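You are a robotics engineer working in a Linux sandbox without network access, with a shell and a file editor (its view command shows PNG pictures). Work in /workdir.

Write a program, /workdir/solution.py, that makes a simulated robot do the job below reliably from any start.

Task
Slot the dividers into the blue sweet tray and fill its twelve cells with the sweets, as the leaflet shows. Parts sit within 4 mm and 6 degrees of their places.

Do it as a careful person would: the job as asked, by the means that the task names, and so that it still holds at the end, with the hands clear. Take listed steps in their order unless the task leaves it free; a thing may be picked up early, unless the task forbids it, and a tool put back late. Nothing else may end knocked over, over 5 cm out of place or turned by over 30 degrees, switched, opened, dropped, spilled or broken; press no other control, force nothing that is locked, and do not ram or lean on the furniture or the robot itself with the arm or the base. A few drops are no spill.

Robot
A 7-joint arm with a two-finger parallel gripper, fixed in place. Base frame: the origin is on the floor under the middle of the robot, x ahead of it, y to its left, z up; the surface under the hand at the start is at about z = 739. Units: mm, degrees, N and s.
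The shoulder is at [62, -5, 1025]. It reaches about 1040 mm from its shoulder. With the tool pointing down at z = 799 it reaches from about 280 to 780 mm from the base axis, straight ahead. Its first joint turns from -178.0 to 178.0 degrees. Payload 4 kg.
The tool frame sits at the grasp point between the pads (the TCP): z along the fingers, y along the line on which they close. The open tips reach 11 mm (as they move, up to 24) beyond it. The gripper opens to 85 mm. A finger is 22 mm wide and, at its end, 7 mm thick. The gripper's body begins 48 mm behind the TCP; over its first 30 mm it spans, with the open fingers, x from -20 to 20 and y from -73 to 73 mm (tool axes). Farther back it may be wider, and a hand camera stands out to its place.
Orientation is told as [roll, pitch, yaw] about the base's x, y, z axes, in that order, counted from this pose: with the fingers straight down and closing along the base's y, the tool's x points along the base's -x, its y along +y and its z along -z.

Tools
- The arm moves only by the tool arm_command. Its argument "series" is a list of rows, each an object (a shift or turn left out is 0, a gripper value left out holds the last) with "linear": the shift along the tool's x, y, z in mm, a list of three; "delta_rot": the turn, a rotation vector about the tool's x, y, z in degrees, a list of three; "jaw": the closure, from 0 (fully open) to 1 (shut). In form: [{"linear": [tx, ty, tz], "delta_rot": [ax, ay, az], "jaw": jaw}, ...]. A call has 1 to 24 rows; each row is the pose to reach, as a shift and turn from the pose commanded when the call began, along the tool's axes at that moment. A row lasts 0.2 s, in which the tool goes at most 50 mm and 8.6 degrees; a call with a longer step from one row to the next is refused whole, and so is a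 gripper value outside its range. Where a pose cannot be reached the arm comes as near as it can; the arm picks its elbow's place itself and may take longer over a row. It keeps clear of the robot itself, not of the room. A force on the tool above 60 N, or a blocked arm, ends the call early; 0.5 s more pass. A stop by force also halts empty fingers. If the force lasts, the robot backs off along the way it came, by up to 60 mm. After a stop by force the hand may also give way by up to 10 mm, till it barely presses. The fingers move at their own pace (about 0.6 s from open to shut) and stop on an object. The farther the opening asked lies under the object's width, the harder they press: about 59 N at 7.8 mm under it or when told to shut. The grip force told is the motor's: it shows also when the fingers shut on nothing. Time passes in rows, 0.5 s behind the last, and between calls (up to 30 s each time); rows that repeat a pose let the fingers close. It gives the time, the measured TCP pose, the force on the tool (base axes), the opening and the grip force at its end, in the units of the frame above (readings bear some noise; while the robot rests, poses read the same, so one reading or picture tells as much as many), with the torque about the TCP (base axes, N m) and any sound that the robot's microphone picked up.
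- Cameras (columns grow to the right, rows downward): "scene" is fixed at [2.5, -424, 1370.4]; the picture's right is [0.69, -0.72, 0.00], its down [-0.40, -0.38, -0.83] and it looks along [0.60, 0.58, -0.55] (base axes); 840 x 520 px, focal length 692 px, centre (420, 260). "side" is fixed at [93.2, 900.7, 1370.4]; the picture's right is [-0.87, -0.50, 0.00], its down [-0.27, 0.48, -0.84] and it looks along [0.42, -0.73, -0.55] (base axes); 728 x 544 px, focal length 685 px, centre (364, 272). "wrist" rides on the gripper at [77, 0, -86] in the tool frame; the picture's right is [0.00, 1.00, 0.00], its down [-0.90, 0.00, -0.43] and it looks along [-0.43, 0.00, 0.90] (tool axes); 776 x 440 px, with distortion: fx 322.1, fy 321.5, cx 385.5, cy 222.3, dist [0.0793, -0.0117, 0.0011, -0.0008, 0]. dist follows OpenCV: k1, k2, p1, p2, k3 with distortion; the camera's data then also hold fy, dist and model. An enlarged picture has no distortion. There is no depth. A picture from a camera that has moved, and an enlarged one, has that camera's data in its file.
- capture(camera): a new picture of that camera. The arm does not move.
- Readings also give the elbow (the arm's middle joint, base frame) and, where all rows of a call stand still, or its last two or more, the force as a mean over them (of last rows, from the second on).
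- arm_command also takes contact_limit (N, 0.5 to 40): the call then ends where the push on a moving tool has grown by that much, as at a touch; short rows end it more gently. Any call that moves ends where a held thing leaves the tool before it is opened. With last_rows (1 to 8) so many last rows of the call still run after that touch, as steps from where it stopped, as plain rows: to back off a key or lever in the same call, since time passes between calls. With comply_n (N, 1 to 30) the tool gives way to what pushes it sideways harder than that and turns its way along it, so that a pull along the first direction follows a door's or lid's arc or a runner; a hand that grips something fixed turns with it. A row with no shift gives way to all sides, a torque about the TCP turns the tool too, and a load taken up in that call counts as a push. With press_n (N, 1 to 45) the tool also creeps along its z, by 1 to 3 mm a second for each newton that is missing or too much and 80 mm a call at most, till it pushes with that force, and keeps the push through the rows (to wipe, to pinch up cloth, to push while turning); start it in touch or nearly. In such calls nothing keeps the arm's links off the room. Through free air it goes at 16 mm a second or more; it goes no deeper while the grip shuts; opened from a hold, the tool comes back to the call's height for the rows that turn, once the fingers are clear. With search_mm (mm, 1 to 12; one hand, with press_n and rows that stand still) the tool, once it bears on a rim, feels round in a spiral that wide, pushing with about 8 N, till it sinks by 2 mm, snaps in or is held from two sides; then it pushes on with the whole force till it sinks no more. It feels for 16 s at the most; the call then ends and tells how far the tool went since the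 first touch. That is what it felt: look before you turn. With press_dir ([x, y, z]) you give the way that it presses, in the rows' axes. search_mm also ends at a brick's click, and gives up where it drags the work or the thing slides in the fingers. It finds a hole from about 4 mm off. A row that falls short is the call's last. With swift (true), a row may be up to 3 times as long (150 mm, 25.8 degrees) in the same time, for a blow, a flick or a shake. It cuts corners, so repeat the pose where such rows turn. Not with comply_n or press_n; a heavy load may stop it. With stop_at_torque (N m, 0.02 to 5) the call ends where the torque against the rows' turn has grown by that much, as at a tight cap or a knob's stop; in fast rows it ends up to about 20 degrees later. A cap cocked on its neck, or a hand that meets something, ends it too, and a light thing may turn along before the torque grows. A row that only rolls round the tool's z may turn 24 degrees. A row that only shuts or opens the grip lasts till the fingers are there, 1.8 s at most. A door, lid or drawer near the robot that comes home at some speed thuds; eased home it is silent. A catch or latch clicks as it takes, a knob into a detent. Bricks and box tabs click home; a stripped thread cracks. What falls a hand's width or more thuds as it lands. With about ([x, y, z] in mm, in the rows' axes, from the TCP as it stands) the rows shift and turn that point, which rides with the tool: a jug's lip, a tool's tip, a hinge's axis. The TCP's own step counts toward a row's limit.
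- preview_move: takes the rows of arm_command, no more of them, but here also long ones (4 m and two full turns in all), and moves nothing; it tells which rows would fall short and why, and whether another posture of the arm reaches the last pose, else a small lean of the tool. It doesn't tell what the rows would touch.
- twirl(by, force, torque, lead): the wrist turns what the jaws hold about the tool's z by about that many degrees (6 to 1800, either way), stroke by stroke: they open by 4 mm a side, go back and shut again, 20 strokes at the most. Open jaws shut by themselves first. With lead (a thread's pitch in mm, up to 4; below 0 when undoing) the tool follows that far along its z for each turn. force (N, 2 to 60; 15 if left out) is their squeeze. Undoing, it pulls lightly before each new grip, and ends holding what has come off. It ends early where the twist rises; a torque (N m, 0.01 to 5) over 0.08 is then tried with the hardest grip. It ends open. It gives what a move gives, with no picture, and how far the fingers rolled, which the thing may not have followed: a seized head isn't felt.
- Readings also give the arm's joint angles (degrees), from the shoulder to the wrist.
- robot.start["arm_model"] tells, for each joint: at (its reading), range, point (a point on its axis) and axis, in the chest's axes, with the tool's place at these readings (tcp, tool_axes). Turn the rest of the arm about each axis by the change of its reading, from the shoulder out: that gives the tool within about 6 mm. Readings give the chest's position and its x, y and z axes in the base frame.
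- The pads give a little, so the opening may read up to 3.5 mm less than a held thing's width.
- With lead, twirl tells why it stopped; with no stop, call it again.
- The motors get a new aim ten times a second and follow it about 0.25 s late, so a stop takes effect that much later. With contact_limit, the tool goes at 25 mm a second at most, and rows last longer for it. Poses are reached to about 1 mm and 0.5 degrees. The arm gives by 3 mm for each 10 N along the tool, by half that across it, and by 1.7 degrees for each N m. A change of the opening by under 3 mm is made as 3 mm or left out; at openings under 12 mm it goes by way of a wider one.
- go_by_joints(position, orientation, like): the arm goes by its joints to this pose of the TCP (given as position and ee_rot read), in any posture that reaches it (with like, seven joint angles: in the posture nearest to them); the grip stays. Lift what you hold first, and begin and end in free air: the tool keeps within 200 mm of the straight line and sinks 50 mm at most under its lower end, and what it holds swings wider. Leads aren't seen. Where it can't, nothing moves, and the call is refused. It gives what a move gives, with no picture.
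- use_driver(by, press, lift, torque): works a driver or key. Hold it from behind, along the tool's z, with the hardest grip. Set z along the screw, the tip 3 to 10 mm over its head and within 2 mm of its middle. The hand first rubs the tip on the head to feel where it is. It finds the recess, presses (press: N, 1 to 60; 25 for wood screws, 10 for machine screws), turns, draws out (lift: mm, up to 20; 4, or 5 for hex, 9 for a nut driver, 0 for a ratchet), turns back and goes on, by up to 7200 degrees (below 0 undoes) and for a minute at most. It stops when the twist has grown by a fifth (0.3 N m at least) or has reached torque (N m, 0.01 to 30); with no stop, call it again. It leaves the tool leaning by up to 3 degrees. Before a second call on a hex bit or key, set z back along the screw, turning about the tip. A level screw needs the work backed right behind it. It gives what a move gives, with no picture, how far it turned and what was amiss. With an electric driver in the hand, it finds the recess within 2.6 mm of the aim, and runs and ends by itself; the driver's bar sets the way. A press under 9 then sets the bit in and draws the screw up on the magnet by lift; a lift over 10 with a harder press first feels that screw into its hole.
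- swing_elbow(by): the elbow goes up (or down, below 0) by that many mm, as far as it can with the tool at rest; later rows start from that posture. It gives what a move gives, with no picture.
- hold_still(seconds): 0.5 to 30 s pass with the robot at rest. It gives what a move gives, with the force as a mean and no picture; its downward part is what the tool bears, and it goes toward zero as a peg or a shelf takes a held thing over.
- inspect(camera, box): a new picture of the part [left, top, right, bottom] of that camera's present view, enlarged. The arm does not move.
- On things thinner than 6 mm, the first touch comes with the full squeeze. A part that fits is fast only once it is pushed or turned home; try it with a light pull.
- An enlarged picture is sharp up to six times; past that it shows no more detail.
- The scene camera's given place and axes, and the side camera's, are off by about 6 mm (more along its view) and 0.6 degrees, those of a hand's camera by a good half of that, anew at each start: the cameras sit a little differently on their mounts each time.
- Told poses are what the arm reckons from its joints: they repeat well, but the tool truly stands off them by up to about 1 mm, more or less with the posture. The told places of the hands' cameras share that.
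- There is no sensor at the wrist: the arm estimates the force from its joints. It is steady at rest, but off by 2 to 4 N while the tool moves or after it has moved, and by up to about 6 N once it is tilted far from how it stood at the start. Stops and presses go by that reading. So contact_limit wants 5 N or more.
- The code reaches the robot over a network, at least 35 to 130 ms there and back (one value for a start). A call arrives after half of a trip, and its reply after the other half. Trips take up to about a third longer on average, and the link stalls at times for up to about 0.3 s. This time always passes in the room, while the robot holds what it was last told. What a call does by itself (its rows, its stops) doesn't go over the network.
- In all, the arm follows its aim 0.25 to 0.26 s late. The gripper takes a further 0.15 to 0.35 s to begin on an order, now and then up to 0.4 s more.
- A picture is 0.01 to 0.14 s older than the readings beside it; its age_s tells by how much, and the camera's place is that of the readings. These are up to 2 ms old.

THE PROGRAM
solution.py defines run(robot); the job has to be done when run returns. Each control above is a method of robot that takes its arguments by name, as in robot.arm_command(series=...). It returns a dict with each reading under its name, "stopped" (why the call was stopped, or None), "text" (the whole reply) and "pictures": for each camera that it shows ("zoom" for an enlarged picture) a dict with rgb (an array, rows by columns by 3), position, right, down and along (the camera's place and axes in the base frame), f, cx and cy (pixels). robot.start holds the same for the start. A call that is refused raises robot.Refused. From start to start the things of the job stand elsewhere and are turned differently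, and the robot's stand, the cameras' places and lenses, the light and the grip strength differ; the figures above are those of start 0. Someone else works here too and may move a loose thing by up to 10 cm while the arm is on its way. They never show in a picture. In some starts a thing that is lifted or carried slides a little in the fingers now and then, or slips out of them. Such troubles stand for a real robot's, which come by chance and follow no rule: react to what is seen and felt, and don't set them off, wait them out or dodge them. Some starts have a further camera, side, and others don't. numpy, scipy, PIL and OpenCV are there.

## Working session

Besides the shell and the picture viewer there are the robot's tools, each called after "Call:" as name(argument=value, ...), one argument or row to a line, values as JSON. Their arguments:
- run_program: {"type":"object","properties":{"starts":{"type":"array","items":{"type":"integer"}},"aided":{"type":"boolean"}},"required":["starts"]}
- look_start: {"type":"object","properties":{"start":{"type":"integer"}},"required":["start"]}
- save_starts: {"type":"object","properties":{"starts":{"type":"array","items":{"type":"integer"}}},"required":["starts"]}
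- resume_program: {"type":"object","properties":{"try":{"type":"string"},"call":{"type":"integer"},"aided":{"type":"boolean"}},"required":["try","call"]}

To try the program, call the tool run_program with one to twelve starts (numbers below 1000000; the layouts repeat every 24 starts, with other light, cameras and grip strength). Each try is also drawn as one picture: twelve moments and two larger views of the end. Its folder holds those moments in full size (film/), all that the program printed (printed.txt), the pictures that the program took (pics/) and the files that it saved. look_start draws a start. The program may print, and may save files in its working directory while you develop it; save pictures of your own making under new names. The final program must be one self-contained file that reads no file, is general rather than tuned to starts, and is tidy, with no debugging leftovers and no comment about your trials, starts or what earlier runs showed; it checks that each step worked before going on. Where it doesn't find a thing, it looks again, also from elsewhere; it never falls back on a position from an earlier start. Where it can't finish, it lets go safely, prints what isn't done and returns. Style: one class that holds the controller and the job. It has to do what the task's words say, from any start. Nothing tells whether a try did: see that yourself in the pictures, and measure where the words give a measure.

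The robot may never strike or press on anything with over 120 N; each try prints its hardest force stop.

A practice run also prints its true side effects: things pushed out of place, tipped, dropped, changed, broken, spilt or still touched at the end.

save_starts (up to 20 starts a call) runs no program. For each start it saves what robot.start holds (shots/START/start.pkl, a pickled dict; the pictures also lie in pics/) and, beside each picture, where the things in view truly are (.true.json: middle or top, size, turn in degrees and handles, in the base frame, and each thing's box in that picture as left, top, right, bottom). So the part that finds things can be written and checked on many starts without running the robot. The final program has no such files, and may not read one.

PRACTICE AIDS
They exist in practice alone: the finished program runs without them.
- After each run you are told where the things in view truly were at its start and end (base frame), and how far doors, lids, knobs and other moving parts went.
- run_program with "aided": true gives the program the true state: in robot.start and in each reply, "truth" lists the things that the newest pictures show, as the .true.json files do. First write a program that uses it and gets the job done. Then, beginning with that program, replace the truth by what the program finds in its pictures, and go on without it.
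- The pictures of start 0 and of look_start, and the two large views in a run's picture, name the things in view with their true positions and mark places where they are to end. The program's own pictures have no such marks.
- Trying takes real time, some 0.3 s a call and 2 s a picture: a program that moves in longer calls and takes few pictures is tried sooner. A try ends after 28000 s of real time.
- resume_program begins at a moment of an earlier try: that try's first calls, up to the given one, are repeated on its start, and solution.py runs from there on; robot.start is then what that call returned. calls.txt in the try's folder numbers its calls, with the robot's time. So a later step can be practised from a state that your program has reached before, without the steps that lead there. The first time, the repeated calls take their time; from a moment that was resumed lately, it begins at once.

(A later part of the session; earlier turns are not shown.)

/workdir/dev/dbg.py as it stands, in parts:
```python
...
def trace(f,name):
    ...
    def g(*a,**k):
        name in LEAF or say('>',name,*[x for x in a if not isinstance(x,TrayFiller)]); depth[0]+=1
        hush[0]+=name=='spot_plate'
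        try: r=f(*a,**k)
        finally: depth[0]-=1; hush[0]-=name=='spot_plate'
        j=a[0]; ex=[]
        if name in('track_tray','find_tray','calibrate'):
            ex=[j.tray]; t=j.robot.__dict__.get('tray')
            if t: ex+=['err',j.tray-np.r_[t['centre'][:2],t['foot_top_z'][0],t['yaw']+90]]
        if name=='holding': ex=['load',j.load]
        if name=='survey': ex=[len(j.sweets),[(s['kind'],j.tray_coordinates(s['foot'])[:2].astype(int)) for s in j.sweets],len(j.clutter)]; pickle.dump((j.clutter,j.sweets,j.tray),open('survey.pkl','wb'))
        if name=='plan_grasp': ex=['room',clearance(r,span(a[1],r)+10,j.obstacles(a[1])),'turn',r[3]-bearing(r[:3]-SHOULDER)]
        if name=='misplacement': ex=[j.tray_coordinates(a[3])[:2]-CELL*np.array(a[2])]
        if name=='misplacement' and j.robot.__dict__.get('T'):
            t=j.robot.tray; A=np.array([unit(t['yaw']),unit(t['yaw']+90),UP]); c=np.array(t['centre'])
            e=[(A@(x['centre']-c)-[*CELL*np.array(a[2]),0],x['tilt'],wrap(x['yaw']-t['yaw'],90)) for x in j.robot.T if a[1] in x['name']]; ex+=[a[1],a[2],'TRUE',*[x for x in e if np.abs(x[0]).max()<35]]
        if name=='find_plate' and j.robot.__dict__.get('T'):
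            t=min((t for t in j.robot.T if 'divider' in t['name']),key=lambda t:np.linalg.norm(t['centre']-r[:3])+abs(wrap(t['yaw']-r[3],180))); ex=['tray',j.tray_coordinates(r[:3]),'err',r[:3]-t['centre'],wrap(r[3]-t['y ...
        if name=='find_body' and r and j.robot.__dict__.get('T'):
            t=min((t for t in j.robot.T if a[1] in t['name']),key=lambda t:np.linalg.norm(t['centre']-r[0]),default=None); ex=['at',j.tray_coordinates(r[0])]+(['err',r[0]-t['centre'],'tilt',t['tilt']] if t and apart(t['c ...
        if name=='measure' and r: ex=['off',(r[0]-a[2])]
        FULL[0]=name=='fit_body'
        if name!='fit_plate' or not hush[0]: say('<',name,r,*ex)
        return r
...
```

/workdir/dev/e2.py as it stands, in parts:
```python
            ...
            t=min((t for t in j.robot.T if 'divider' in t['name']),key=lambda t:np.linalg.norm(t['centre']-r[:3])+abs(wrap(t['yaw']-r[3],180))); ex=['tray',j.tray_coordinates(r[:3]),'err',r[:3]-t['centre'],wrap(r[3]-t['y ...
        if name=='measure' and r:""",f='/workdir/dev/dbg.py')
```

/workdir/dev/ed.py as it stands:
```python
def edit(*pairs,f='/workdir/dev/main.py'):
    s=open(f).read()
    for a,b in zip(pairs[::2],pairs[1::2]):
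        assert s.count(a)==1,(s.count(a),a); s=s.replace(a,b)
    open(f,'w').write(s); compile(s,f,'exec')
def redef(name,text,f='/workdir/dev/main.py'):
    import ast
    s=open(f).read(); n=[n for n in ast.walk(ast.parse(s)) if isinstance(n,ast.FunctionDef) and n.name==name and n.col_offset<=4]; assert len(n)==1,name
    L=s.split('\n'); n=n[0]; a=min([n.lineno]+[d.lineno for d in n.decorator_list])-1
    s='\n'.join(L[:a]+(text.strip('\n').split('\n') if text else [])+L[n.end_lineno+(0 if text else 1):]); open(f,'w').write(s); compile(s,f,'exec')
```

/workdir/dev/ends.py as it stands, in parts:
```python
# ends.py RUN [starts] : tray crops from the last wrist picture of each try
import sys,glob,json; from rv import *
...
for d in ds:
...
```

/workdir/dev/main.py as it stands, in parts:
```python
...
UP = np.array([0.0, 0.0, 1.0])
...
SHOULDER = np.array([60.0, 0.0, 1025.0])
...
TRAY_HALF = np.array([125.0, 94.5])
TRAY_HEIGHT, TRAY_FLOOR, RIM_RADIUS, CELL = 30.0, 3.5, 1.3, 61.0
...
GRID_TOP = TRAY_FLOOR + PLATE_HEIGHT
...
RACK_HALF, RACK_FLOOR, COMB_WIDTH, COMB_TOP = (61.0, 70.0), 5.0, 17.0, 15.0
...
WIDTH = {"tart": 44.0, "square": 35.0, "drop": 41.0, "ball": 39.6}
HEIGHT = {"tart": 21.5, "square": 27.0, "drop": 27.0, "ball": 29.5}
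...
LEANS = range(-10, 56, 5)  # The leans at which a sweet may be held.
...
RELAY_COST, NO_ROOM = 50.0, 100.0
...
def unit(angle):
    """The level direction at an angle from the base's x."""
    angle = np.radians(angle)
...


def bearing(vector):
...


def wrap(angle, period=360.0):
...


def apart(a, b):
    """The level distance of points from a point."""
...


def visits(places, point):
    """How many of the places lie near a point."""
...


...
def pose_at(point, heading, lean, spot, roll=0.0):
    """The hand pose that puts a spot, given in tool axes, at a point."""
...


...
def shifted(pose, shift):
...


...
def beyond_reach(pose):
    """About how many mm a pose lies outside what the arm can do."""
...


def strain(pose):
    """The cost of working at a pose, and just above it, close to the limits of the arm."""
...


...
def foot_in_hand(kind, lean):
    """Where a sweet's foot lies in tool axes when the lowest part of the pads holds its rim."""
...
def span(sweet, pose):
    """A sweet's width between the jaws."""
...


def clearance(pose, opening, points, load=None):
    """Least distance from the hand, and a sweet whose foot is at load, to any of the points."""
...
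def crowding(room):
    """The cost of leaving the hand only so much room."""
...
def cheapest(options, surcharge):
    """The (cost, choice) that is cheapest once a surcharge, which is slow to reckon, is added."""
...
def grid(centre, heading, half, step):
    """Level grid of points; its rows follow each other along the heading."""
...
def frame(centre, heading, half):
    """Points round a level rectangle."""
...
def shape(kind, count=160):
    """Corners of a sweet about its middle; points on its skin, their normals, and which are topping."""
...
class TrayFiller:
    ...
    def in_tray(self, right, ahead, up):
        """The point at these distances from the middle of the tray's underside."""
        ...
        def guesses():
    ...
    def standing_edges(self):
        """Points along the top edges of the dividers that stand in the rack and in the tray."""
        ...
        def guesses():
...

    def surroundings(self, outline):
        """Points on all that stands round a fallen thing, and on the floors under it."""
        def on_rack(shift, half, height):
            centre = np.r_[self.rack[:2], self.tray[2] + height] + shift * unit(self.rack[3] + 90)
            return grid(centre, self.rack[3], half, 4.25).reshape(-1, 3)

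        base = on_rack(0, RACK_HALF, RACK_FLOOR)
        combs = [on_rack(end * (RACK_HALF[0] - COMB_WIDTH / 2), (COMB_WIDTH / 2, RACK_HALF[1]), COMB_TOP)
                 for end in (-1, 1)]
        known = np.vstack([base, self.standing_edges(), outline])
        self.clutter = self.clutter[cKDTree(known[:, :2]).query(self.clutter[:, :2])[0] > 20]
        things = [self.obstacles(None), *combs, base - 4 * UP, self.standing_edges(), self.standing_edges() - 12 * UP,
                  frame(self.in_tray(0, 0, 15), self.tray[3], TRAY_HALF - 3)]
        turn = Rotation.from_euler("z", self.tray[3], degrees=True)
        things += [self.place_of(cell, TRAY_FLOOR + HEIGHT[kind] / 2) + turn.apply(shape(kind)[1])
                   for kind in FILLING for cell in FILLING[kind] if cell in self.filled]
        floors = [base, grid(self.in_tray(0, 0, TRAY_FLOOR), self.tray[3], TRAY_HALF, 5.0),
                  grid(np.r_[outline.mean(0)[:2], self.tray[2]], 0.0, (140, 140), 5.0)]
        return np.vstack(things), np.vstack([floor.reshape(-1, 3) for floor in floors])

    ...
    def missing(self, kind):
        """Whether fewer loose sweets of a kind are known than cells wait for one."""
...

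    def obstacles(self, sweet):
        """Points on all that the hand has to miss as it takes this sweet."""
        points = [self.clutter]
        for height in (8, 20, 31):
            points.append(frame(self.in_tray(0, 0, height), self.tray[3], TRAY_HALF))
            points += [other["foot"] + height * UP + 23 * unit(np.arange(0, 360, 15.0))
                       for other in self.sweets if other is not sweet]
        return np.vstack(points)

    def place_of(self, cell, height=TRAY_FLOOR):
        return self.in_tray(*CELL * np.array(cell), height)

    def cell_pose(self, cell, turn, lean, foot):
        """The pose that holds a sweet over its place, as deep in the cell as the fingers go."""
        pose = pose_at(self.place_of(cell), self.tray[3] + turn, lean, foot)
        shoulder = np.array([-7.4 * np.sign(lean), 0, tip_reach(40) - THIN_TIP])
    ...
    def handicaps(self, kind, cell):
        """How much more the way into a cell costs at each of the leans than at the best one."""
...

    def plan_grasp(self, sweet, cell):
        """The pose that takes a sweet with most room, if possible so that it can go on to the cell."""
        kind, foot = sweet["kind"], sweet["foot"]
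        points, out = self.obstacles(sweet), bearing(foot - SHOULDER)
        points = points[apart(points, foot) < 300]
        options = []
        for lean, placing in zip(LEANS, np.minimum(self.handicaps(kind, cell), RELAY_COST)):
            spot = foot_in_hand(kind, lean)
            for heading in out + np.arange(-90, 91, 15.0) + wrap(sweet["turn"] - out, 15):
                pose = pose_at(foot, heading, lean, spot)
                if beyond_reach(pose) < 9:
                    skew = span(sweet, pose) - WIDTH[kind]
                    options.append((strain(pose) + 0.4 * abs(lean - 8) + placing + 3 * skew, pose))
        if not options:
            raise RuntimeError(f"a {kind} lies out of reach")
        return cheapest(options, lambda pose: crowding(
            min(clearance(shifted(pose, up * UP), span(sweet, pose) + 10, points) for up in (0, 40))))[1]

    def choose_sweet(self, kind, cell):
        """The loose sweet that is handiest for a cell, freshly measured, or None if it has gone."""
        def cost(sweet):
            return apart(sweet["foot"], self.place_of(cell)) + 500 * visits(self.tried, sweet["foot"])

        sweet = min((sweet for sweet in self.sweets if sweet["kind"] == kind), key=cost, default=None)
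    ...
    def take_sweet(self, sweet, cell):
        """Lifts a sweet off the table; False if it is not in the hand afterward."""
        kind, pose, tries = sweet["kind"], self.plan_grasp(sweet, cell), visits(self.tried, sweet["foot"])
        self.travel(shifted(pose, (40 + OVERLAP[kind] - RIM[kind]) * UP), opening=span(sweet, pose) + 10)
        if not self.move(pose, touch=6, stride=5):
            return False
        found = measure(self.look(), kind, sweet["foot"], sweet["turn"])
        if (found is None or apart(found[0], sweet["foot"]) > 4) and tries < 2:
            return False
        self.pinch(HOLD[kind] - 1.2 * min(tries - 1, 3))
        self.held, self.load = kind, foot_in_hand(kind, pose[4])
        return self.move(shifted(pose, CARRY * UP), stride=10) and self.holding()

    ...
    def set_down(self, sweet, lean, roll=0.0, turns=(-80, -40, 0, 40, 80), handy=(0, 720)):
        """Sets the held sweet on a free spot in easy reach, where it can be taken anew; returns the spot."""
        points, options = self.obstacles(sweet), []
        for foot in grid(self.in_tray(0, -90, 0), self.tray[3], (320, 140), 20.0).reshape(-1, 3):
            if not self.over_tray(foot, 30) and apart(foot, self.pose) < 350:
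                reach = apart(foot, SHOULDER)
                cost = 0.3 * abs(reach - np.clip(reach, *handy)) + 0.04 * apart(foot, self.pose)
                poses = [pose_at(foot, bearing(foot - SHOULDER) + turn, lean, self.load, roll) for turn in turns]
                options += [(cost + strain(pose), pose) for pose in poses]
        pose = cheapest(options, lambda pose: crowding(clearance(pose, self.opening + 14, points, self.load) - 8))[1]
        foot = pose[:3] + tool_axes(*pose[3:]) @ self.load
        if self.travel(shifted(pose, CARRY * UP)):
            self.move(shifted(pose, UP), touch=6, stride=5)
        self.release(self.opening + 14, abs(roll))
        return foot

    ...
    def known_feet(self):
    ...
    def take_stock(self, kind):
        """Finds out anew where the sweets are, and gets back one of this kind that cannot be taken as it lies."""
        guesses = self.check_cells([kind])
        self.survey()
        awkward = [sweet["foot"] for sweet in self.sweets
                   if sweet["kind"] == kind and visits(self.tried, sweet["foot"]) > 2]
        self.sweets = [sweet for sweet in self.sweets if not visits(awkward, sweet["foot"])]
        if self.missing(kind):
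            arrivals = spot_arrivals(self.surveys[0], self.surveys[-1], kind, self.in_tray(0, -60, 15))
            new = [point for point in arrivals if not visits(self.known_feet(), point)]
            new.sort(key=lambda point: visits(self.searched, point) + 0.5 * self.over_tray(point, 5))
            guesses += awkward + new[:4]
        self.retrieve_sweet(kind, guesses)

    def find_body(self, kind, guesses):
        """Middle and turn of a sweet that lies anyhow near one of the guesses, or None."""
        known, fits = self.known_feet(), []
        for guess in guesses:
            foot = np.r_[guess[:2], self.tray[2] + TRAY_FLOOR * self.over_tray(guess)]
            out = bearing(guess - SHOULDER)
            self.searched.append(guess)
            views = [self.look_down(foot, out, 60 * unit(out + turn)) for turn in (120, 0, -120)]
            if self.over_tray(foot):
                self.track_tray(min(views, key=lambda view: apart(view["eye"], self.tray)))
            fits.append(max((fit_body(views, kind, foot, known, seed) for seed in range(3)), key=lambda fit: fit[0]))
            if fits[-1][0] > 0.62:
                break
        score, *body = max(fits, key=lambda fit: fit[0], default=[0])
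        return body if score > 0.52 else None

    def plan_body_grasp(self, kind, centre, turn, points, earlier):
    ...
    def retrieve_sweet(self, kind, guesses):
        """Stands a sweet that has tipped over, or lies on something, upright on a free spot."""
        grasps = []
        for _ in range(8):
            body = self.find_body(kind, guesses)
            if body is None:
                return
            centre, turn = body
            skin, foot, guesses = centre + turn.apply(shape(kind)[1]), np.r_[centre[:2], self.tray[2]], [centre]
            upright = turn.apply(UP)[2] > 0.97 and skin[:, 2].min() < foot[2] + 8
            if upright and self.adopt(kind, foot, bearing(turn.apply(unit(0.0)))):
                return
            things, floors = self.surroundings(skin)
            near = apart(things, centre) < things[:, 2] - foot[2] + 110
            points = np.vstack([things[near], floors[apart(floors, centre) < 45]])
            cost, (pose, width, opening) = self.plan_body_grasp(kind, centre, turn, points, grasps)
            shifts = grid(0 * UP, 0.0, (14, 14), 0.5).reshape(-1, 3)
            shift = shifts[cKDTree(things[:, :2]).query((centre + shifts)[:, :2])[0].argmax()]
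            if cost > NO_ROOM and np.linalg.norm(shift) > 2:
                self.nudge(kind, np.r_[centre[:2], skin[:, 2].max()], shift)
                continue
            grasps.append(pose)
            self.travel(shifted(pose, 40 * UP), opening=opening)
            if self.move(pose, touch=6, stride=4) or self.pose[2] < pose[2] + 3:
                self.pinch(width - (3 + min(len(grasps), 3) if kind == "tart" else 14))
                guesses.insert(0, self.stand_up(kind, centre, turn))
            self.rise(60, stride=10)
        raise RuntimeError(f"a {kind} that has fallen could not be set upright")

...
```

```bash
cd /workdir/dev; export OMP_NUM_THREADS=1; python3 - <<'E'
from ed import *
redef('surroundings','''
    def on_rack(self, shift, half, height):
        """Points on a level patch of the rack, shifted along the dividers."""
        centre = np.r_[self.rack[:2], self.tray[2] + height] + shift * unit(self.rack[3] + 90)
        return grid(centre, self.rack[3], half, 4.25).reshape(-1, 3)

    def surroundings(self, outline):
        """Points on all that stands round a fallen thing, and on the floors under it."""
        base = self.on_rack(0, RACK_HALF, RACK_FLOOR)
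        combs = [self.on_rack(end * (RACK_HALF[0] - COMB_WIDTH / 2), (COMB_WIDTH / 2, RACK_HALF[1]), COMB_TOP)
                 for end in (-1, 1)]
        known = np.vstack([base, self.standing_edges(), outline])
        self.clutter = np.vstack([self.clutter[cKDTree(known[:, :2]).query(self.clutter[:, :2])[0] > 20], *combs])
        things = [self.obstacles(None), base - 4 * UP, self.standing_edges(), self.standing_edges() - 12 * UP,
                  frame(self.in_tray(0, 0, 15), self.tray[3], TRAY_HALF - 3)]
        turn = Rotation.from_euler("z", self.tray[3], degrees=True)
        things += [self.place_of(cell, TRAY_FLOOR + HEIGHT[kind] / 2) + turn.apply(shape(kind)[1])
                   for kind in FILLING for cell in FILLING[kind] if cell in self.filled]
        floors = [base, grid(self.in_tray(0, 0, TRAY_FLOOR), self.tray[3], TRAY_HALF, 5.0),
                  grid(np.r_[outline.mean(0)[:2], self.tray[2]], 0.0, (140, 140), 5.0)]
        return np.vstack(things), np.vstack([floor.reshape(-1, 3) for floor in floors])
''')
redef('obstacles','''
    def obstacles(self, sweet):
        """Points on the clutter, the tray's walls and all loose sweets but this one."""
        disc = np.vstack([radius * unit(np.arange(0, 360, 345 / radius)) for radius in (5, 14, 23)])
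        points = [self.clutter]
        for height in (8, 20, 31):
            points.append(frame(self.in_tray(0, 0, height), self.tray[3], TRAY_HALF))
            points += [other["foot"] + height * UP + disc for other in self.sweets if other is not sweet]
        return np.vstack(points)

    def tray_top(self, point):
        """Points that cover the tray near a point."""
        top = grid(self.in_tray(0, 0, GRID_TOP), self.tray[3], TRAY_HALF - 6, 7.0)
        return top[apart(top, point) < 90]
''')
redef('plan_grasp','''
    def plan_grasp(self, sweet, cell):
        """The pose that takes a sweet with most room, if possible so that it can go on to the cell, or None."""
        def room(pose):
            return min(clearance(shifted(pose, up * UP), span(sweet, pose) + slack, points)
                       for up, slack in ((0, 0), (0, 10), (40, 10)))

        kind, foot = sweet["kind"], sweet["foot"]
        points, out = np.vstack([self.obstacles(sweet), self.tray_top(foot)]), bearing(foot - SHOULDER)
        points = points[apart(points, foot) < 300]
        options = []
        for lean, placing in zip(LEANS, np.minimum(self.handicaps(kind, cell), RELAY_COST)):
            spot = foot_in_hand(kind, lean)
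            for heading in out + np.arange(-90, 91, 15.0) + wrap(sweet["turn"] - out, 15):
                pose = pose_at(foot, heading, lean, spot)
                if beyond_reach(pose) < 9:
                    skew = span(sweet, pose) - WIDTH[kind]
                    options.append((strain(pose) + 0.4 * abs(lean - 8) + placing + 3 * skew, pose))
        if not options:
            raise RuntimeError(f"a {kind} lies out of reach")
        pose = cheapest(options, lambda pose: crowding(room(pose)))[1]
        return pose if room(pose) > 0 else None
''')
edit('''        kind, pose, tries = sweet["kind"], self.plan_grasp(sweet, cell), visits(self.tried, sweet["foot"])
''','''        kind, pose, tries = sweet["kind"], self.plan_grasp(sweet, cell), visits(self.tried, sweet["foot"])
        if pose is None:
            self.tried += [sweet["foot"]] * 2
            return False
''','''        points, options = self.obstacles(sweet), []
''','''        points, options = np.vstack([self.obstacles(sweet), self.on_rack(0, RACK_HALF, COMB_TOP)]), []
''','''            new = [point for point in arrivals if not visits(self.known_feet(), point)]
''','''            tall = self.clutter[self.clutter[:, 2] > self.tray[2] + 45]
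            new = [point for point in arrivals
                   if not visits(self.known_feet(), point) and not (apart(tall, point) < 35).any()]
''','''        return body if score > 0.52 else None
''','''        repeats = min(visits(self.searched, body[0]) - 1, 4) if body and self.missing(kind) else 0
        return body if score > 0.52 - 0.04 * max(repeats, 0) else None
''','''        grasps = []
        for _ in range(8):
            body = self.find_body(kind, guesses)
            if body is None:
                return
            centre, turn = body
''','''        grasps, misses = [], 0
        for _ in range(8):
            body = self.find_body(kind, guesses)
            if body is None:
                return
            centre, turn = body
            misses = misses + 1 if grasps and np.linalg.norm(centre - guesses[-1]) < 10 else 0
''','''width - (3 + min(len(grasps), 3) if''','''width - (4 + min(misses, 2) if''')
edit("QUIET='","QUIET='on_rack tray_top ","if name=='plan_grasp': ex","if name=='plan_grasp' and r is not None: ex",f='/workdir/dev/dbg.py')
E
awk 'length>120' main.py; cp sdrop.py ../solution.py
```

```text
(no output)
```

Call:
run_program(
  starts=[424,425,426,427,428,429,430,431,432,433,434,435],
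  aided=true,
)

```text
start 424: the program ran to its end; ended at 1012 s after 662 calls; force stops 0; side effects: none; picture: runs/042_start424/film.png
truly, at the start (base frame, mm): blue sweet tray middle [670.0, -37.0, 755.0], turned -102.0 degrees; long divider middle [520.0, 11.0, 759.0], turned -106.0 degrees; long divider middle [548.0, 4.0, 759.0], turned -106.0 degrees; short divider middle [437.0, 35.0, 759.0], turned -106.0 degrees; short divider middle [465.0, 27.0, 759.0], turned -106.0 degrees; short divider middle [492.0, 19.0, 759.0], turned -106.0 degrees; coconut tart middle [463.0, 170.0, 751.0], turned 74.0 degrees; coconut drop middle [892.0, 202.0, 754.0], turned -68.0 degrees; pink coconut square middle [528.0, 173.0, 754.0], turned 179.0 degrees; coconut tart middle [642.0, 253.0, 751.0], turned -148.0 degrees; pink coconut square middle [529.0, 245.0, 754.0], turned 160.0 degrees; tamarind ball middle [747.0, 162.0, 755.0], turned -56.0 degrees; tamarind ball middle [613.0, -299.0, 755.0], turned -51.0 degrees; pink coconut square middle [672.0, -205.0, 754.0], turned -97.0 degrees; coconut tart middle [385.0, -205.0, 751.0], turned 98.0 degrees; pink coconut square middle [685.0, -278.0, 754.0], turned -99.0 degrees
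truly, at the end (base frame, mm): blue sweet tray middle [671.0, -38.0, 755.0], turned -102.0 degrees; long divider middle [641.0, -31.0, 758.0], turned -102.0 degrees; long divider middle [701.0, -44.0, 758.0], turned -102.0 degrees; short divider middle [658.0, -97.0, 758.0], turned 167.0 degrees; short divider middle [671.0, -38.0, 758.0], turned 168.0 degrees; short divider middle [684.0, 22.0, 758.0], turned 167.0 degrees; coconut tart middle [631.0, 65.0, 755.0], turned 72.0 degrees; coconut drop middle [618.0, 5.0, 758.0], turned -57.0 degrees; pink coconut square middle [691.0, 52.0, 758.0], turned 168.0 degrees; coconut tart middle [750.0, 38.0, 755.0], turned 39.0 degrees; pink coconut square middle [606.0, -54.0, 758.0], turned 78.0 degrees; tamarind ball middle [678.0, -8.0, 759.0], turned -32.0 degrees; tamarind ball middle [663.0, -69.0, 759.0], turned -34.0 degrees; pink coconut square middle [738.0, -21.0, 758.0], turned -12.0 degrees; coconut tart middle [592.0, -114.0, 755.0], turned 73.0 degrees; pink coconut square middle [652.0, -127.0, 758.0], turned -102.0 degrees
The tray is filled.
real 1412 cpu 143

start 425: the program ran to its end; ended at 1020 s after 653 calls; force stops 0; side effects: none; picture: runs/042_start425/film.png
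truly, at the start (base frame, mm): blue sweet tray middle [608.0, 387.0, 764.0], turned -78.0 degrees; long divider middle [447.0, 382.0, 768.0], turned -78.0 degrees; long divider middle [476.0, 389.0, 768.0], turned -78.0 degrees; short divider middle [362.0, 364.0, 768.0], turned -78.0 degrees; short divider middle [391.0, 370.0, 768.0], turned -78.0 degrees; short divider middle [419.0, 376.0, 768.0], turned -78.0 degrees; coconut tart middle [318.0, 655.0, 760.0], turned 152.0 degrees; coconut drop middle [513.0, 588.0, 763.0], turned -27.0 degrees; pink coconut square middle [346.0, 571.0, 763.0], turned 15.0 degrees; coconut tart middle [507.0, 704.0, 760.0], turned -105.0 degrees; pink coconut square middle [439.0, 590.0, 763.0], turned -152.0 degrees; tamarind ball middle [582.0, 628.0, 764.0], turned -82.0 degrees; tamarind ball middle [385.0, 203.0, 764.0], turned -135.0 degrees; pink coconut square middle [761.0, 232.0, 763.0], turned 63.0 degrees; coconut tart middle [474.0, 78.0, 760.0], turned 140.0 degrees; pink coconut square middle [453.0, 193.0, 763.0], turned 81.0 degrees
truly, at the end (base frame, mm): blue sweet tray middle [603.0, 386.0, 764.0], turned -77.0 degrees; long divider middle [574.0, 381.0, 767.0], turned -77.0 degrees; long divider middle [633.0, 393.0, 767.0], turned -77.0 degrees; short divider middle [617.0, 328.0, 767.0], turned -168.0 degrees; short divider middle [603.0, 387.0, 767.0], turned -168.0 degrees; short divider middle [590.0, 446.0, 767.0], turned -168.0 degrees; coconut tart middle [524.0, 463.0, 764.0], turned 132.0 degrees; coconut drop middle [538.0, 404.0, 767.0], turned -64.0 degrees; pink coconut square middle [550.0, 343.0, 767.0], turned 13.0 degrees; coconut tart middle [643.0, 489.0, 764.0], turned -27.0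 degrees; pink coconut square middle [584.0, 476.0, 767.0], turned -167.0 degrees; tamarind ball middle [598.0, 418.0, 768.0], turned -71.0 degrees; tamarind ball middle [610.0, 357.0, 768.0], turned -107.0 degrees; pink coconut square middle [657.0, 430.0, 767.0], turned 13.0 degrees; coconut tart middle [563.0, 284.0, 764.0], turned -176.0 degrees; pink coconut square middle [624.0, 298.0, 767.0], turned 102.0 degrees
The tray is filled.
real 1453 cpu 125

start 426: the program ran to its end; ended at 1105 s after 676 calls; force stops 0; side effects: none; picture: runs/042_start426/film.png
truly, at the start (base frame, mm): blue sweet tray middle [749.0, 83.0, 756.0], turned -94.0 degrees; long divider middle [594.0, 95.0, 760.0], turned -94.0 degrees; long divider middle [622.0, 93.0, 760.0], turned -94.0 degrees; short divider middle [507.0, 102.0, 760.0], turned -94.0 degrees; short divider middle [536.0, 99.0, 760.0], turned -94.0 degrees; short divider middle [565.0, 97.0, 760.0], turned -94.0 degrees; coconut tart middle [688.0, 343.0, 752.0], turned 5.0 degrees; coconut drop middle [866.0, 371.0, 755.0], turned 29.0 degrees; pink coconut square middle [704.0, 260.0, 755.0], turned -177.0 degrees; coconut tart middle [598.0, 301.0, 752.0], turned -98.0 degrees; pink coconut square middle [503.0, 298.0, 755.0], turned -34.0 degrees; tamarind ball middle [818.0, 305.0, 756.0], turned -86.0 degrees; tamarind ball middle [674.0, -203.0, 756.0], turned -23.0 degrees; pink coconut square middle [828.0, -154.0, 755.0], turned 167.0 degrees; coconut tart middle [566.0, -79.0, 752.0], turned -167.0 degrees; pink coconut square middle [735.0, -216.0, 755.0], turned 166.0 degrees
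truly, at the end (base frame, mm): blue sweet tray middle [750.0, 84.0, 756.0], turned -94.0 degrees; long divider middle [720.0, 87.0, 759.0], turned -94.0 degrees; long divider middle [781.0, 82.0, 760.0], turned -94.0 degrees; short divider middle [746.0, 24.0, 760.0], turned 175.0 degrees; short divider middle [750.0, 84.0, 760.0], turned 176.0 degrees; short divider middle [755.0, 145.0, 760.0], turned 176.0 degrees; coconut tart middle [818.0, 170.0, 756.0], turned 16.0 degrees; coconut drop middle [690.0, 117.0, 759.0], turned -49.0 degrees; pink coconut square middle [813.0, 109.0, 759.0], turned 86.0 degrees; coconut tart middle [696.0, 179.0, 756.0], turned -31.0 degrees; pink coconut square middle [758.0, 174.0, 759.0], turned -94.0 degrees; tamarind ball middle [752.0, 114.0, 760.0], turned -60.0 degrees; tamarind ball middle [748.0, 51.0, 760.0], turned -56.0 degrees; pink coconut square middle [744.0, -8.0, 759.0], turned 177.0 degrees; coconut tart middle [805.0, -12.0, 756.0], turned 159.0 degrees; pink coconut square middle [688.0, 57.0, 759.0], turned 176.0 degrees
The tray is filled.
real 1577 cpu 159

start 427: the program ran to its end; ended at 1208 s after 761 calls; force stops 0; side effects: none; picture: runs/042_start427/film.png
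truly, at the start (base frame, mm): blue sweet tray middle [430.0, 569.0, 749.0], turned 1.0 degrees; long divider middle [419.0, 387.0, 753.0], turned -5.0 degrees; long divider middle [422.0, 416.0, 753.0], turned -5.0 degrees; short divider middle [411.0, 300.0, 753.0], turned -5.0 degrees; short divider middle [413.0, 329.0, 753.0], turned -5.0 degrees; short divider middle [416.0, 358.0, 753.0], turned -5.0 degrees; coconut tart middle [132.0, 370.0, 745.0], turned 175.0 degrees; coconut drop middle [249.0, 296.0, 748.0], turned -176.0 degrees; pink coconut square middle [180.0, 688.0, 748.0], turned -27.0 degrees; coconut tart middle [223.0, 564.0, 745.0], turned 57.0 degrees; pink coconut square middle [214.0, 355.0, 748.0], turned -79.0 degrees; tamarind ball middle [257.0, 472.0, 749.0], turned -105.0 degrees; tamarind ball middle [590.0, 400.0, 749.0], turned -56.0 degrees; pink coconut square middle [653.0, 545.0, 748.0], turned 150.0 degrees; coconut tart middle [639.0, 625.0, 745.0], turned 56.0 degrees; pink coconut square middle [633.0, 476.0, 748.0], turned -51.0 degrees
truly, at the end (base frame, mm): blue sweet tray middle [432.0, 571.0, 749.0], turned 1.0 degrees; long divider middle [433.0, 540.0, 752.0], turned 1.0 degrees; long divider middle [431.0, 601.0, 752.0], turned 1.0 degrees; short divider middle [371.0, 569.0, 752.0], turned 91.0 degrees; short divider middle [432.0, 570.0, 752.0], turned 91.0 degrees; short divider middle [493.0, 572.0, 752.0], turned 91.0 degrees; coconut tart middle [341.0, 508.0, 749.0], turned 147.0 degrees; coconut drop middle [404.0, 509.0, 752.0], turned 171.0 degrees; pink coconut square middle [463.0, 510.0, 752.0], turned 1.0 degrees; coconut tart middle [339.0, 630.0, 749.0], turned 30.0 degrees; pink coconut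 square middle [340.0, 569.0, 752.0], turned 92.0 degrees; tamarind ball middle [402.0, 570.0, 753.0], turned -120.0 degrees; tamarind ball middle [463.0, 571.0, 753.0], turned -112.0 degrees; pink coconut square middle [400.0, 632.0, 752.0], turned -179.0 degrees; coconut tart middle [522.0, 634.0, 749.0], turned 90.0 degrees; pink coconut square middle [523.0, 573.0, 752.0], turned -89.0 degrees
The tray is filled.
real 1640 cpu 144

start 428: the program ran to its end; ended at 1227 s after 777 calls; force stops 0; side effects: none; picture: runs/042_start428/film.png
truly, at the start (base frame, mm): blue sweet tray middle [738.0, 155.0, 754.0], turned -102.0 degrees; long divider middle [563.0, 169.0, 758.0], turned -104.0 degrees; long divider middle [591.0, 161.0, 758.0], turned -104.0 degrees; short divider middle [479.0, 190.0, 758.0], turned -104.0 degrees; short divider middle [507.0, 183.0, 758.0], turned -104.0 degrees; short divider middle [535.0, 176.0, 758.0], turned -104.0 degrees; coconut tart middle [939.0, 294.0, 750.0], turned -44.0 degrees; coconut drop middle [625.0, 334.0, 753.0], turned -176.0 degrees; pink coconut square middle [533.0, 362.0, 752.0], turned 66.0 degrees; coconut tart middle [716.0, 373.0, 750.0], turned 169.0 degrees; pink coconut square middle [565.0, 463.0, 752.0], turned -32.0 degrees; tamarind ball middle [872.0, 347.0, 754.0], turned -39.0 degrees; tamarind ball middle [655.0, -3.0, 754.0], turned -172.0 degrees; pink coconut square middle [502.0, -42.0, 752.0], turned 43.0 degrees; coconut tart middle [767.0, -60.0, 750.0], turned -8.0 degrees; pink coconut square middle [700.0, -153.0, 752.0], turned -20.0 degrees
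truly, at the end (base frame, mm): blue sweet tray middle [740.0, 156.0, 754.0], turned -102.0 degrees; long divider middle [711.0, 163.0, 757.0], turned -102.0 degrees; long divider middle [770.0, 149.0, 757.0], turned -102.0 degrees; short divider middle [727.0, 96.0, 757.0], turned 167.0 degrees; short divider middle [740.0, 156.0, 757.0], turned 167.0 degrees; short divider middle [753.0, 215.0, 757.0], turned 167.0 degrees; coconut tart middle [661.0, 79.0, 754.0], turned -48.0 degrees; coconut drop middle [686.0, 199.0, 757.0], turned -171.0 degrees; pink coconut square middle [806.0, 174.0, 756.0], turned -12.0 degrees; coconut tart middle [820.0, 232.0, 754.0], turned 172.0 degrees; pink coconut square middle [759.0, 246.0, 756.0], turned -12.0 degrees; tamarind ball middle [746.0, 186.0, 758.0], turned -35.0 degrees; tamarind ball middle [734.0, 126.0, 758.0], turned -170.0 degrees; pink coconut square middle [674.0, 139.0, 756.0], turned 78.0 degrees; coconut tart middle [781.0, 53.0, 754.0], turned 24.0 degrees; pink coconut square middle [722.0, 66.0, 756.0], turned -12.0 degrees
The tray is filled.
real 1688 cpu 187

start 429: the program ran to its end; ended at 1040 s after 706 calls; force stops 0; side effects: none; picture: runs/042_start429/film.png
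truly, at the start (base frame, mm): blue sweet tray middle [614.0, 164.0, 760.0], turned -90.0 degrees; long divider middle [446.0, 133.0, 764.0], turned -83.0 degrees; long divider middle [474.0, 136.0, 764.0], turned -83.0 degrees; short divider middle [359.0, 122.0, 764.0], turned -83.0 degrees; short divider middle [388.0, 125.0, 764.0], turned -83.0 degrees; short divider middle [417.0, 129.0, 764.0], turned -83.0 degrees; coconut tart middle [381.0, 411.0, 756.0], turned -155.0 degrees; coconut drop middle [519.0, 408.0, 759.0], turned 108.0 degrees; pink coconut square middle [466.0, 324.0, 759.0], turned 57.0 degrees; coconut tart middle [774.0, 389.0, 756.0], turned -95.0 degrees; pink coconut square middle [389.0, 341.0, 759.0], turned 111.0 degrees; tamarind ball middle [670.0, 429.0, 760.0], turned -36.0 degrees; tamarind ball middle [423.0, -124.0, 760.0], turned 22.0 degrees; pink coconut square middle [404.0, -45.0, 759.0], turned -89.0 degrees; coconut tart middle [331.0, -130.0, 756.0], turned 44.0 degrees; pink coconut square middle [658.0, -96.0, 759.0], turned 118.0 degrees
truly, at the end (base frame, mm): blue sweet tray middle [615.0, 164.0, 760.0], turned -90.0 degrees; long divider middle [584.0, 164.0, 763.0], turned -90.0 degrees; long divider middle [646.0, 164.0, 763.0], turned -90.0 degrees; short divider middle [616.0, 103.0, 763.0], turned -179.0 degrees; short divider middle [615.0, 164.0, 763.0], turned -179.0 degrees; short divider middle [615.0, 225.0, 763.0], turned -180.0 degrees; coconut tart middle [554.0, 256.0, 760.0], turned -150.0 degrees; coconut drop middle [554.0, 195.0, 763.0], turned 109.0 degrees; pink coconut square middle [676.0, 195.0, 763.0], turned 0.0 degrees; coconut tart middle [676.0, 257.0, 760.0], turned -80.0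 degrees; pink coconut square middle [614.0, 256.0, 763.0], turned 91.0 degrees; tamarind ball middle [615.0, 134.0, 764.0], turned -19.0 degrees; tamarind ball middle [614.0, 195.0, 764.0], turned 77.0 degrees; pink coconut square middle [555.0, 134.0, 763.0], turned -90.0 degrees; coconut tart middle [555.0, 74.0, 760.0], turned 61.0 degrees; pink coconut square middle [616.0, 73.0, 763.0], turned 91.0 degrees
The tray is filled.
real 1434 cpu 124

start 430: the program ran to its end; ended at 1278 s after 828 calls; force stops 0; side effects: none; picture: runs/042_start430/film.png
truly, at the start (base frame, mm): blue sweet tray middle [602.0, 311.0, 758.0], turned -43.0 degrees; long divider middle [451.0, 223.0, 762.0], turned -34.0 degrees; long divider middle [468.0, 247.0, 762.0], turned -34.0 degrees; short divider middle [403.0, 151.0, 762.0], turned -34.0 degrees; short divider middle [419.0, 175.0, 762.0], turned -34.0 degrees; short divider middle [435.0, 199.0, 762.0], turned -34.0 degrees; coconut tart middle [261.0, 290.0, 754.0], turned 125.0 degrees; coconut drop middle [303.0, 349.0, 757.0], turned -125.0 degrees; pink coconut square middle [549.0, 609.0, 756.0], turned 154.0 degrees; coconut tart middle [400.0, 514.0, 754.0], turned -117.0 degrees; pink coconut square middle [482.0, 544.0, 756.0], turned -88.0 degrees; tamarind ball middle [430.0, 436.0, 758.0], turned -149.0 degrees; tamarind ball middle [747.0, 100.0, 758.0], turned -41.0 degrees; pink coconut square middle [822.0, 212.0, 756.0], turned -93.0 degrees; coconut tart middle [656.0, 10.0, 754.0], turned 48.0 degrees; pink coconut square middle [659.0, 129.0, 756.0], turned 25.0 degrees
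truly, at the end (base frame, mm): blue sweet tray middle [604.0, 298.0, 758.0], turned -41.0 degrees; long divider middle [585.0, 275.0, 761.0], turned -41.0 degrees; long divider middle [625.0, 320.0, 761.0], turned -41.0 degrees; short divider middle [559.0, 338.0, 761.0], turned 49.0 degrees; short divider middle [605.0, 298.0, 761.0], turned 49.0 degrees; short divider middle [651.0, 257.0, 761.0], turned 49.0 degrees; coconut tart middle [496.0, 312.0, 758.0], turned 159.0 degrees; coconut drop middle [541.0, 272.0, 761.0], turned -116.0 degrees; pink coconut square middle [587.0, 233.0, 760.0], turned 49.0 degrees; coconut tart middle [576.0, 404.0, 758.0], turned -83.0 degrees; pink coconut square middle [622.0, 364.0, 760.0], turned -131.0 degrees; tamarind ball middle [581.0, 318.0, 762.0], turned 138.0 degrees; tamarind ball middle [628.0, 279.0, 762.0], turned 81.0 degrees; pink coconut square middle [673.0, 238.0, 760.0], turned 49.0 degrees; coconut tart middle [633.0, 191.0, 758.0], turned 119.0 degrees; pink coconut square middle [535.0, 358.0, 760.0], turned 139.0 degrees
The tray is filled.
real 1836 cpu 207

start 431: the program ran to its end; ended at 1123 s after 716 calls; force stops 0; side effects: sweet3 broken; picture: runs/042_start431/film.png
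truly, at the start (base frame, mm): blue sweet tray middle [686.0, 30.0, 751.0], turned -103.0 degrees; long divider middle [520.0, 61.0, 755.0], turned -101.0 degrees; long divider middle [549.0, 55.0, 755.0], turned -101.0 degrees; short divider middle [435.0, 77.0, 755.0], turned -101.0 degrees; short divider middle [463.0, 71.0, 755.0], turned -101.0 degrees; short divider middle [492.0, 66.0, 755.0], turned -101.0 degrees; coconut tart middle [623.0, 339.0, 747.0], turned -25.0 degrees; coconut drop middle [719.0, 209.0, 750.0], turned 90.0 degrees; pink coconut square middle [712.0, 292.0, 750.0], turned -164.0 degrees; coconut tart middle [556.0, 246.0, 747.0], turned -87.0 degrees; pink coconut square middle [918.0, 281.0, 750.0], turned 25.0 degrees; tamarind ball middle [638.0, 222.0, 751.0], turned 25.0 degrees; tamarind ball middle [660.0, -278.0, 751.0], turned -81.0 degrees; pink coconut square middle [689.0, -179.0, 750.0], turned -158.0 degrees; coconut tart middle [420.0, -95.0, 747.0], turned -2.0 degrees; pink coconut square middle [378.0, -183.0, 750.0], turned 23.0 degrees
truly, at the end (base frame, mm): blue sweet tray middle [688.0, 24.0, 751.0], turned -106.0 degrees; long divider middle [658.0, 32.0, 754.0], turned -106.0 degrees; long divider middle [717.0, 17.0, 754.0], turned -106.0 degrees; short divider middle [670.0, -35.0, 754.0], turned 166.0 degrees; short divider middle [687.0, 24.0, 754.0], turned 165.0 degrees; short divider middle [705.0, 83.0, 754.0], turned 166.0 degrees; coconut tart middle [654.0, 129.0, 751.0], turned -17.0 degrees; coconut drop middle [638.0, 72.0, 754.0], turned 106.0 degrees; pink coconut square middle [713.0, 112.0, 754.0], turned 164.0 degrees; coconut tart middle [771.0, 96.0, 751.0], turned -179.0 degrees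; pink coconut square middle [620.0, 12.0, 754.0], turned 74.0 degrees; tamarind ball middle [696.0, 54.0, 755.0], turned 82.0 degrees; tamarind ball middle [680.0, -6.0, 755.0], turned -22.0 degrees; pink coconut square middle [754.0, 36.0, 754.0], turned 164.0 degrees; coconut tart middle [603.0, -46.0, 751.0], turned 42.0 degrees; pink coconut square middle [662.0, -63.0, 754.0], turned 74.0 degrees
The tray is filled.
real 1665 cpu 171

start 432: the program ran to its end; ended at 1234 s after 737 calls; force stops 0; side effects: none; picture: runs/042_start432/film.png
truly, at the start (base frame, mm): blue sweet tray middle [654.0, 212.0, 754.0], turned -83.0 degrees; long divider middle [479.0, 218.0, 758.0], turned -93.0 degrees; long divider middle [508.0, 216.0, 758.0], turned -93.0 degrees; short divider middle [392.0, 223.0, 758.0], turned -93.0 degrees; short divider middle [421.0, 222.0, 758.0], turned -93.0 degrees; short divider middle [450.0, 220.0, 758.0], turned -93.0 degrees; coconut tart middle [432.0, 479.0, 750.0], turned -123.0 degrees; coconut drop middle [719.0, 446.0, 753.0], turned -111.0 degrees; pink coconut square middle [506.0, 498.0, 753.0], turned 100.0 degrees; coconut tart middle [412.0, 382.0, 750.0], turned 124.0 degrees; pink coconut square middle [541.0, 410.0, 753.0], turned 34.0 degrees; tamarind ball middle [643.0, 407.0, 754.0], turned -31.0 degrees; tamarind ball middle [784.0, -73.0, 754.0], turned 123.0 degrees; pink coconut square middle [405.0, 69.0, 753.0], turned 32.0 degrees; coconut tart middle [403.0, -67.0, 750.0], turned 72.0 degrees; pink coconut square middle [523.0, -81.0, 753.0], turned -7.0 degrees
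truly, at the end (base frame, mm): blue sweet tray middle [655.0, 213.0, 754.0], turned -83.0 degrees; long divider middle [624.0, 210.0, 757.0], turned -83.0 degrees; long divider middle [685.0, 217.0, 757.0], turned -83.0 degrees; short divider middle [662.0, 153.0, 757.0], turned -173.0 degrees; short divider middle [654.0, 214.0, 757.0], turned -172.0 degrees; short divider middle [647.0, 274.0, 757.0], turned -173.0 degrees; coconut tart middle [583.0, 296.0, 754.0], turned -118.0 degrees; coconut drop middle [719.0, 190.0, 757.0], turned -89.0 degrees; pink coconut square middle [644.0, 304.0, 757.0], turned 98.0 degrees; coconut tart middle [704.0, 311.0, 754.0], turned 127.0 degrees; pink coconut square middle [710.0, 251.0, 757.0], turned 8.0 degrees; tamarind ball middle [651.0, 243.0, 758.0], turned 34.0 degrees; tamarind ball middle [660.0, 182.0, 758.0], turned 180.0 degrees; pink coconut square middle [598.0, 174.0, 757.0], turned 8.0 degrees; coconut tart middle [606.0, 114.0, 754.0], turned 49.0 degrees; pink coconut square middle [666.0, 121.0, 757.0], turned 8.0 degrees
The tray is filled.
real 1830 cpu 272

start 433: the program ran to its end; ended at 1125 s after 764 calls; force stops 0; side effects: none; picture: runs/042_start433/film.png
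truly, at the start (base frame, mm): blue sweet tray middle [708.0, 205.0, 751.0], turned -95.0 degrees; long divider middle [550.0, 218.0, 755.0], turned -100.0 degrees; long divider middle [579.0, 214.0, 755.0], turned -100.0 degrees; short divider middle [464.0, 233.0, 755.0], turned -100.0 degrees; short divider middle [493.0, 228.0, 755.0], turned -100.0 degrees; short divider middle [521.0, 223.0, 755.0], turned -100.0 degrees; coconut tart middle [488.0, 443.0, 747.0], turned -32.0 degrees; coconut drop middle [749.0, 393.0, 750.0], turned 152.0 degrees; pink coconut square middle [617.0, 393.0, 749.0], turned 111.0 degrees; coconut tart middle [787.0, 484.0, 747.0], turned -139.0 degrees; pink coconut square middle [542.0, 516.0, 749.0], turned -114.0 degrees; tamarind ball middle [619.0, 488.0, 751.0], turned -167.0 degrees; tamarind ball middle [612.0, 33.0, 751.0], turned 62.0 degrees; pink coconut square middle [699.0, 8.0, 749.0], turned -70.0 degrees; coconut tart middle [502.0, -56.0, 747.0], turned 1.0 degrees; pink coconut square middle [782.0, -67.0, 749.0], turned 144.0 degrees
truly, at the end (base frame, mm): blue sweet tray middle [708.0, 207.0, 751.0], turned -95.0 degrees; long divider middle [678.0, 210.0, 754.0], turned -95.0 degrees; long divider middle [739.0, 205.0, 754.0], turned -95.0 degrees; short divider middle [703.0, 146.0, 754.0], turned 175.0 degrees; short divider middle [709.0, 207.0, 754.0], turned 175.0 degrees; short divider middle [714.0, 268.0, 754.0], turned 175.0 degrees; coconut tart middle [655.0, 303.0, 751.0], turned -36.0 degrees; coconut drop middle [767.0, 173.0, 754.0], turned 170.0 degrees; pink coconut square middle [772.0, 233.0, 753.0], turned 85.0 degrees; coconut tart middle [777.0, 293.0, 751.0], turned -119.0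 degrees; pink coconut square middle [716.0, 298.0, 753.0], turned -95.0 degrees; tamarind ball middle [706.0, 177.0, 755.0], turned -156.0 degrees; tamarind ball middle [711.0, 238.0, 755.0], turned 133.0 degrees; pink coconut square middle [701.0, 116.0, 753.0], turned -95.0 degrees; coconut tart middle [640.0, 121.0, 751.0], turned 41.0 degrees; pink coconut square middle [643.0, 182.0, 753.0], turned 175.0 degrees
The tray is filled.
real 1613 cpu 154

start 434: the program ran to its end; ended at 1455 s after 936 calls; force stops 0; side effects: none; picture: runs/042_start434/film.png
truly, at the start (base frame, mm): blue sweet tray middle [730.0, 40.0, 757.0], turned -94.0 degrees; long divider middle [556.0, 74.0, 761.0], turned -93.0 degrees; long divider middle [585.0, 72.0, 761.0], turned -93.0 degrees; short divider middle [469.0, 79.0, 761.0], turned -93.0 degrees; short divider middle [498.0, 77.0, 761.0], turned -93.0 degrees; short divider middle [527.0, 76.0, 761.0], turned -93.0 degrees; coconut tart middle [670.0, 232.0, 753.0], turned 164.0 degrees; coconut drop middle [479.0, 246.0, 756.0], turned 102.0 degrees; pink coconut square middle [514.0, 318.0, 756.0], turned 160.0 degrees; coconut tart middle [861.0, 282.0, 753.0], turned -60.0 degrees; pink coconut square middle [775.0, 220.0, 756.0], turned 30.0 degrees; tamarind ball middle [599.0, 276.0, 757.0], turned 14.0 degrees; tamarind ball middle [456.0, -241.0, 757.0], turned 10.0 degrees; pink coconut square middle [596.0, -133.0, 756.0], turned -144.0 degrees; coconut tart middle [763.0, -219.0, 753.0], turned 0.0 degrees; pink coconut square middle [680.0, -195.0, 756.0], turned -130.0 degrees
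truly, at the end (base frame, mm): blue sweet tray middle [725.0, 41.0, 757.0], turned -94.0 degrees; long divider middle [694.0, 43.0, 760.0], turned -94.0 degrees; long divider middle [756.0, 39.0, 760.0], turned -94.0 degrees; short divider middle [721.0, -20.0, 760.0], turned 176.0 degrees; short divider middle [725.0, 41.0, 760.0], turned 176.0 degrees; short divider middle [729.0, 102.0, 760.0], turned 177.0 degrees; coconut tart middle [791.0, 128.0, 757.0], turned -170.0 degrees; coconut drop middle [784.0, 6.0, 760.0], turned 115.0 degrees; pink coconut square middle [732.0, 132.0, 760.0], turned 86.0 degrees; coconut tart middle [658.0, -46.0, 757.0], turned 7.0 degrees; pink coconut square middle [663.0, 14.0, 760.0], turned -3.0 degrees; tamarind ball middle [723.0, 11.0, 761.0], turned -22.0 degrees; tamarind ball middle [728.0, 71.0, 761.0], turned -7.0 degrees; pink coconut square middle [788.0, 68.0, 760.0], turned -94.0 degrees; coconut tart middle [781.0, -54.0, 757.0], turned 164.0 degrees; pink coconut square middle [720.0, -50.0, 760.0], turned -94.0 degrees
The tray is filled.
real 2003 cpu 258

start 435: the program ran to its end; ended at 1286 s after 812 calls; force stops 0; side effects: none; picture: runs/042_start435/film.png
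truly, at the start (base frame, mm): blue sweet tray middle [720.0, 56.0, 764.0], turned -103.0 degrees; long divider middle [561.0, 98.0, 768.0], turned -98.0 degrees; long divider middle [590.0, 94.0, 768.0], turned -98.0 degrees; short divider middle [475.0, 110.0, 768.0], turned -98.0 degrees; short divider middle [504.0, 106.0, 768.0], turned -98.0 degrees; short divider middle [532.0, 102.0, 768.0], turned -98.0 degrees; coconut tart middle [637.0, 249.0, 760.0], turned -9.0 degrees; coconut drop middle [893.0, 319.0, 763.0], turned -33.0 degrees; pink coconut square middle [511.0, 232.0, 762.0], turned -11.0 degrees; coconut tart middle [546.0, 328.0, 760.0], turned 169.0 degrees; pink coconut square middle [552.0, 393.0, 762.0], turned -3.0 degrees; tamarind ball middle [750.0, 306.0, 764.0], turned 163.0 degrees; tamarind ball middle [784.0, -138.0, 764.0], turned 104.0 degrees; pink coconut square middle [676.0, -255.0, 762.0], turned 128.0 degrees; coconut tart middle [529.0, -109.0, 760.0], turned 90.0 degrees; pink coconut square middle [516.0, -217.0, 762.0], turned -70.0 degrees
truly, at the end (base frame, mm): blue sweet tray middle [723.0, 58.0, 764.0], turned -103.0 degrees; long divider middle [693.0, 66.0, 767.0], turned -104.0 degrees; long divider middle [753.0, 52.0, 767.0], turned -103.0 degrees; short divider middle [709.0, 0.0, 767.0], turned 166.0 degrees; short divider middle [723.0, 59.0, 767.0], turned 166.0 degrees; short divider middle [737.0, 119.0, 767.0], turned 166.0 degrees; coconut tart middle [804.0, 134.0, 764.0], turned -9.0 degrees; coconut drop middle [671.0, 103.0, 767.0], turned -109.0 degrees; pink coconut square middle [789.0, 75.0, 766.0], turned -14.0 degrees; coconut tart middle [685.0, 161.0, 764.0], turned 168.0 degrees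; pink coconut square middle [745.0, 148.0, 766.0], turned -14.0 degrees; tamarind ball middle [730.0, 88.0, 768.0], turned 113.0 degrees; tamarind ball middle [716.0, 30.0, 768.0], turned 173.0 degrees; pink coconut square middle [702.0, -30.0, 766.0], turned 166.0 degrees; coconut tart middle [761.0, -45.0, 764.0], turned 136.0 degrees; pink coconut square middle [656.0, 43.0, 766.0], turned -104.0 degrees
The tray is filled.
real 1744 cpu 183
```

```bash
cd /workdir/dev; export OMP_NUM_THREADS=1; cp main.py ../solution.py; python3 ends.py 042; grep -c DROP ../runs/042_start*/log.txt | cut -d: -f2 | tr '\n' ' '; grep -n "DROP\|find_body\|plan_body\|< pinch\|nudge\|stand_up\|> bring_sweet\|take_sweet F" ../runs/042_start431/log.txt | cut -c1-190 | sed -n 11,50p
```

```text
5 4 4 6 5 6 6 5 5 7 5 7 275: > bring_sweet tart (-1.5 1)
292:   < pinch None
300:   DROP 92.1 of 230.0
349:   > find_body tart ([622.3 187.2 750.9] [477.3  -2.8 750.9] [544.8 -17.8 750.9] [432.3  14.7 750.9])
359:   < find_body ([625.3 193.6 757.3] R86/75) at [-144.5  -84.5   21.4] err [-0.7 -0.4  1.3] tilt 84
360:   < plan_body_grasp (8.03 ([626.1 196.5 774.5  73.9 -15.    0. ] 43.5 53.5))
368:   < pinch None
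369:   > stand_up tart [625.3 193.6 757.3] R86/75
377:   < stand_up [625.3 193.6 757.3]
379:   > find_body tart ([625.3 193.6 757.3] [625.3 193.6 757.3])
389:   < find_body ([631.  186.5 756.5] R87/78) at [-138.7  -77.4   20.7] err [ 0.  -0.5  0.5] tilt 84
390:   < plan_body_grasp (1.35 ([633.3 197.1 775.3  78.1 -30.    0. ] 43.1 53.1))
398:   < pinch None
399:   > stand_up tart [631.  186.5 756.5] R87/78
408:   < stand_up [556.1 183.  735.9]
410:   > find_body tart ([556.1 183.  735.9] [631.  186.5 756.5])
421:   < find_body ([556.  182.1 745.8] R0/17) at [-119.1 -149.9    9.9] err [ 0.   0.1 -1.2] tilt 0
430: > bring_sweet tart (-1.5 1)
447:   < pinch None
479: > bring_sweet tart (1.5 1)
497:   < pinch None
526: > bring_sweet tart (-1.5 -1)
543:   < pinch None
575: > bring_sweet tart (1.5 -1)
592:   < pinch None
626: > bring_sweet square (-0.5 1)
642:   < pinch None
674: > bring_sweet square (-1.5 0)
690:   < pinch None
722: > bring_sweet square (1.5 0)
738:   < pinch None
746:   DROP 47.5 of 308.1
807:   > find_body square ()
808:   < find_body None
811: > bring_sweet square (1.5 0)
827:   < pinch None
859: > bring_sweet square (0.5 -1)
875:   < pinch None
909: > bring_sweet drop (0.5 1)
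925:   < pinch None
```

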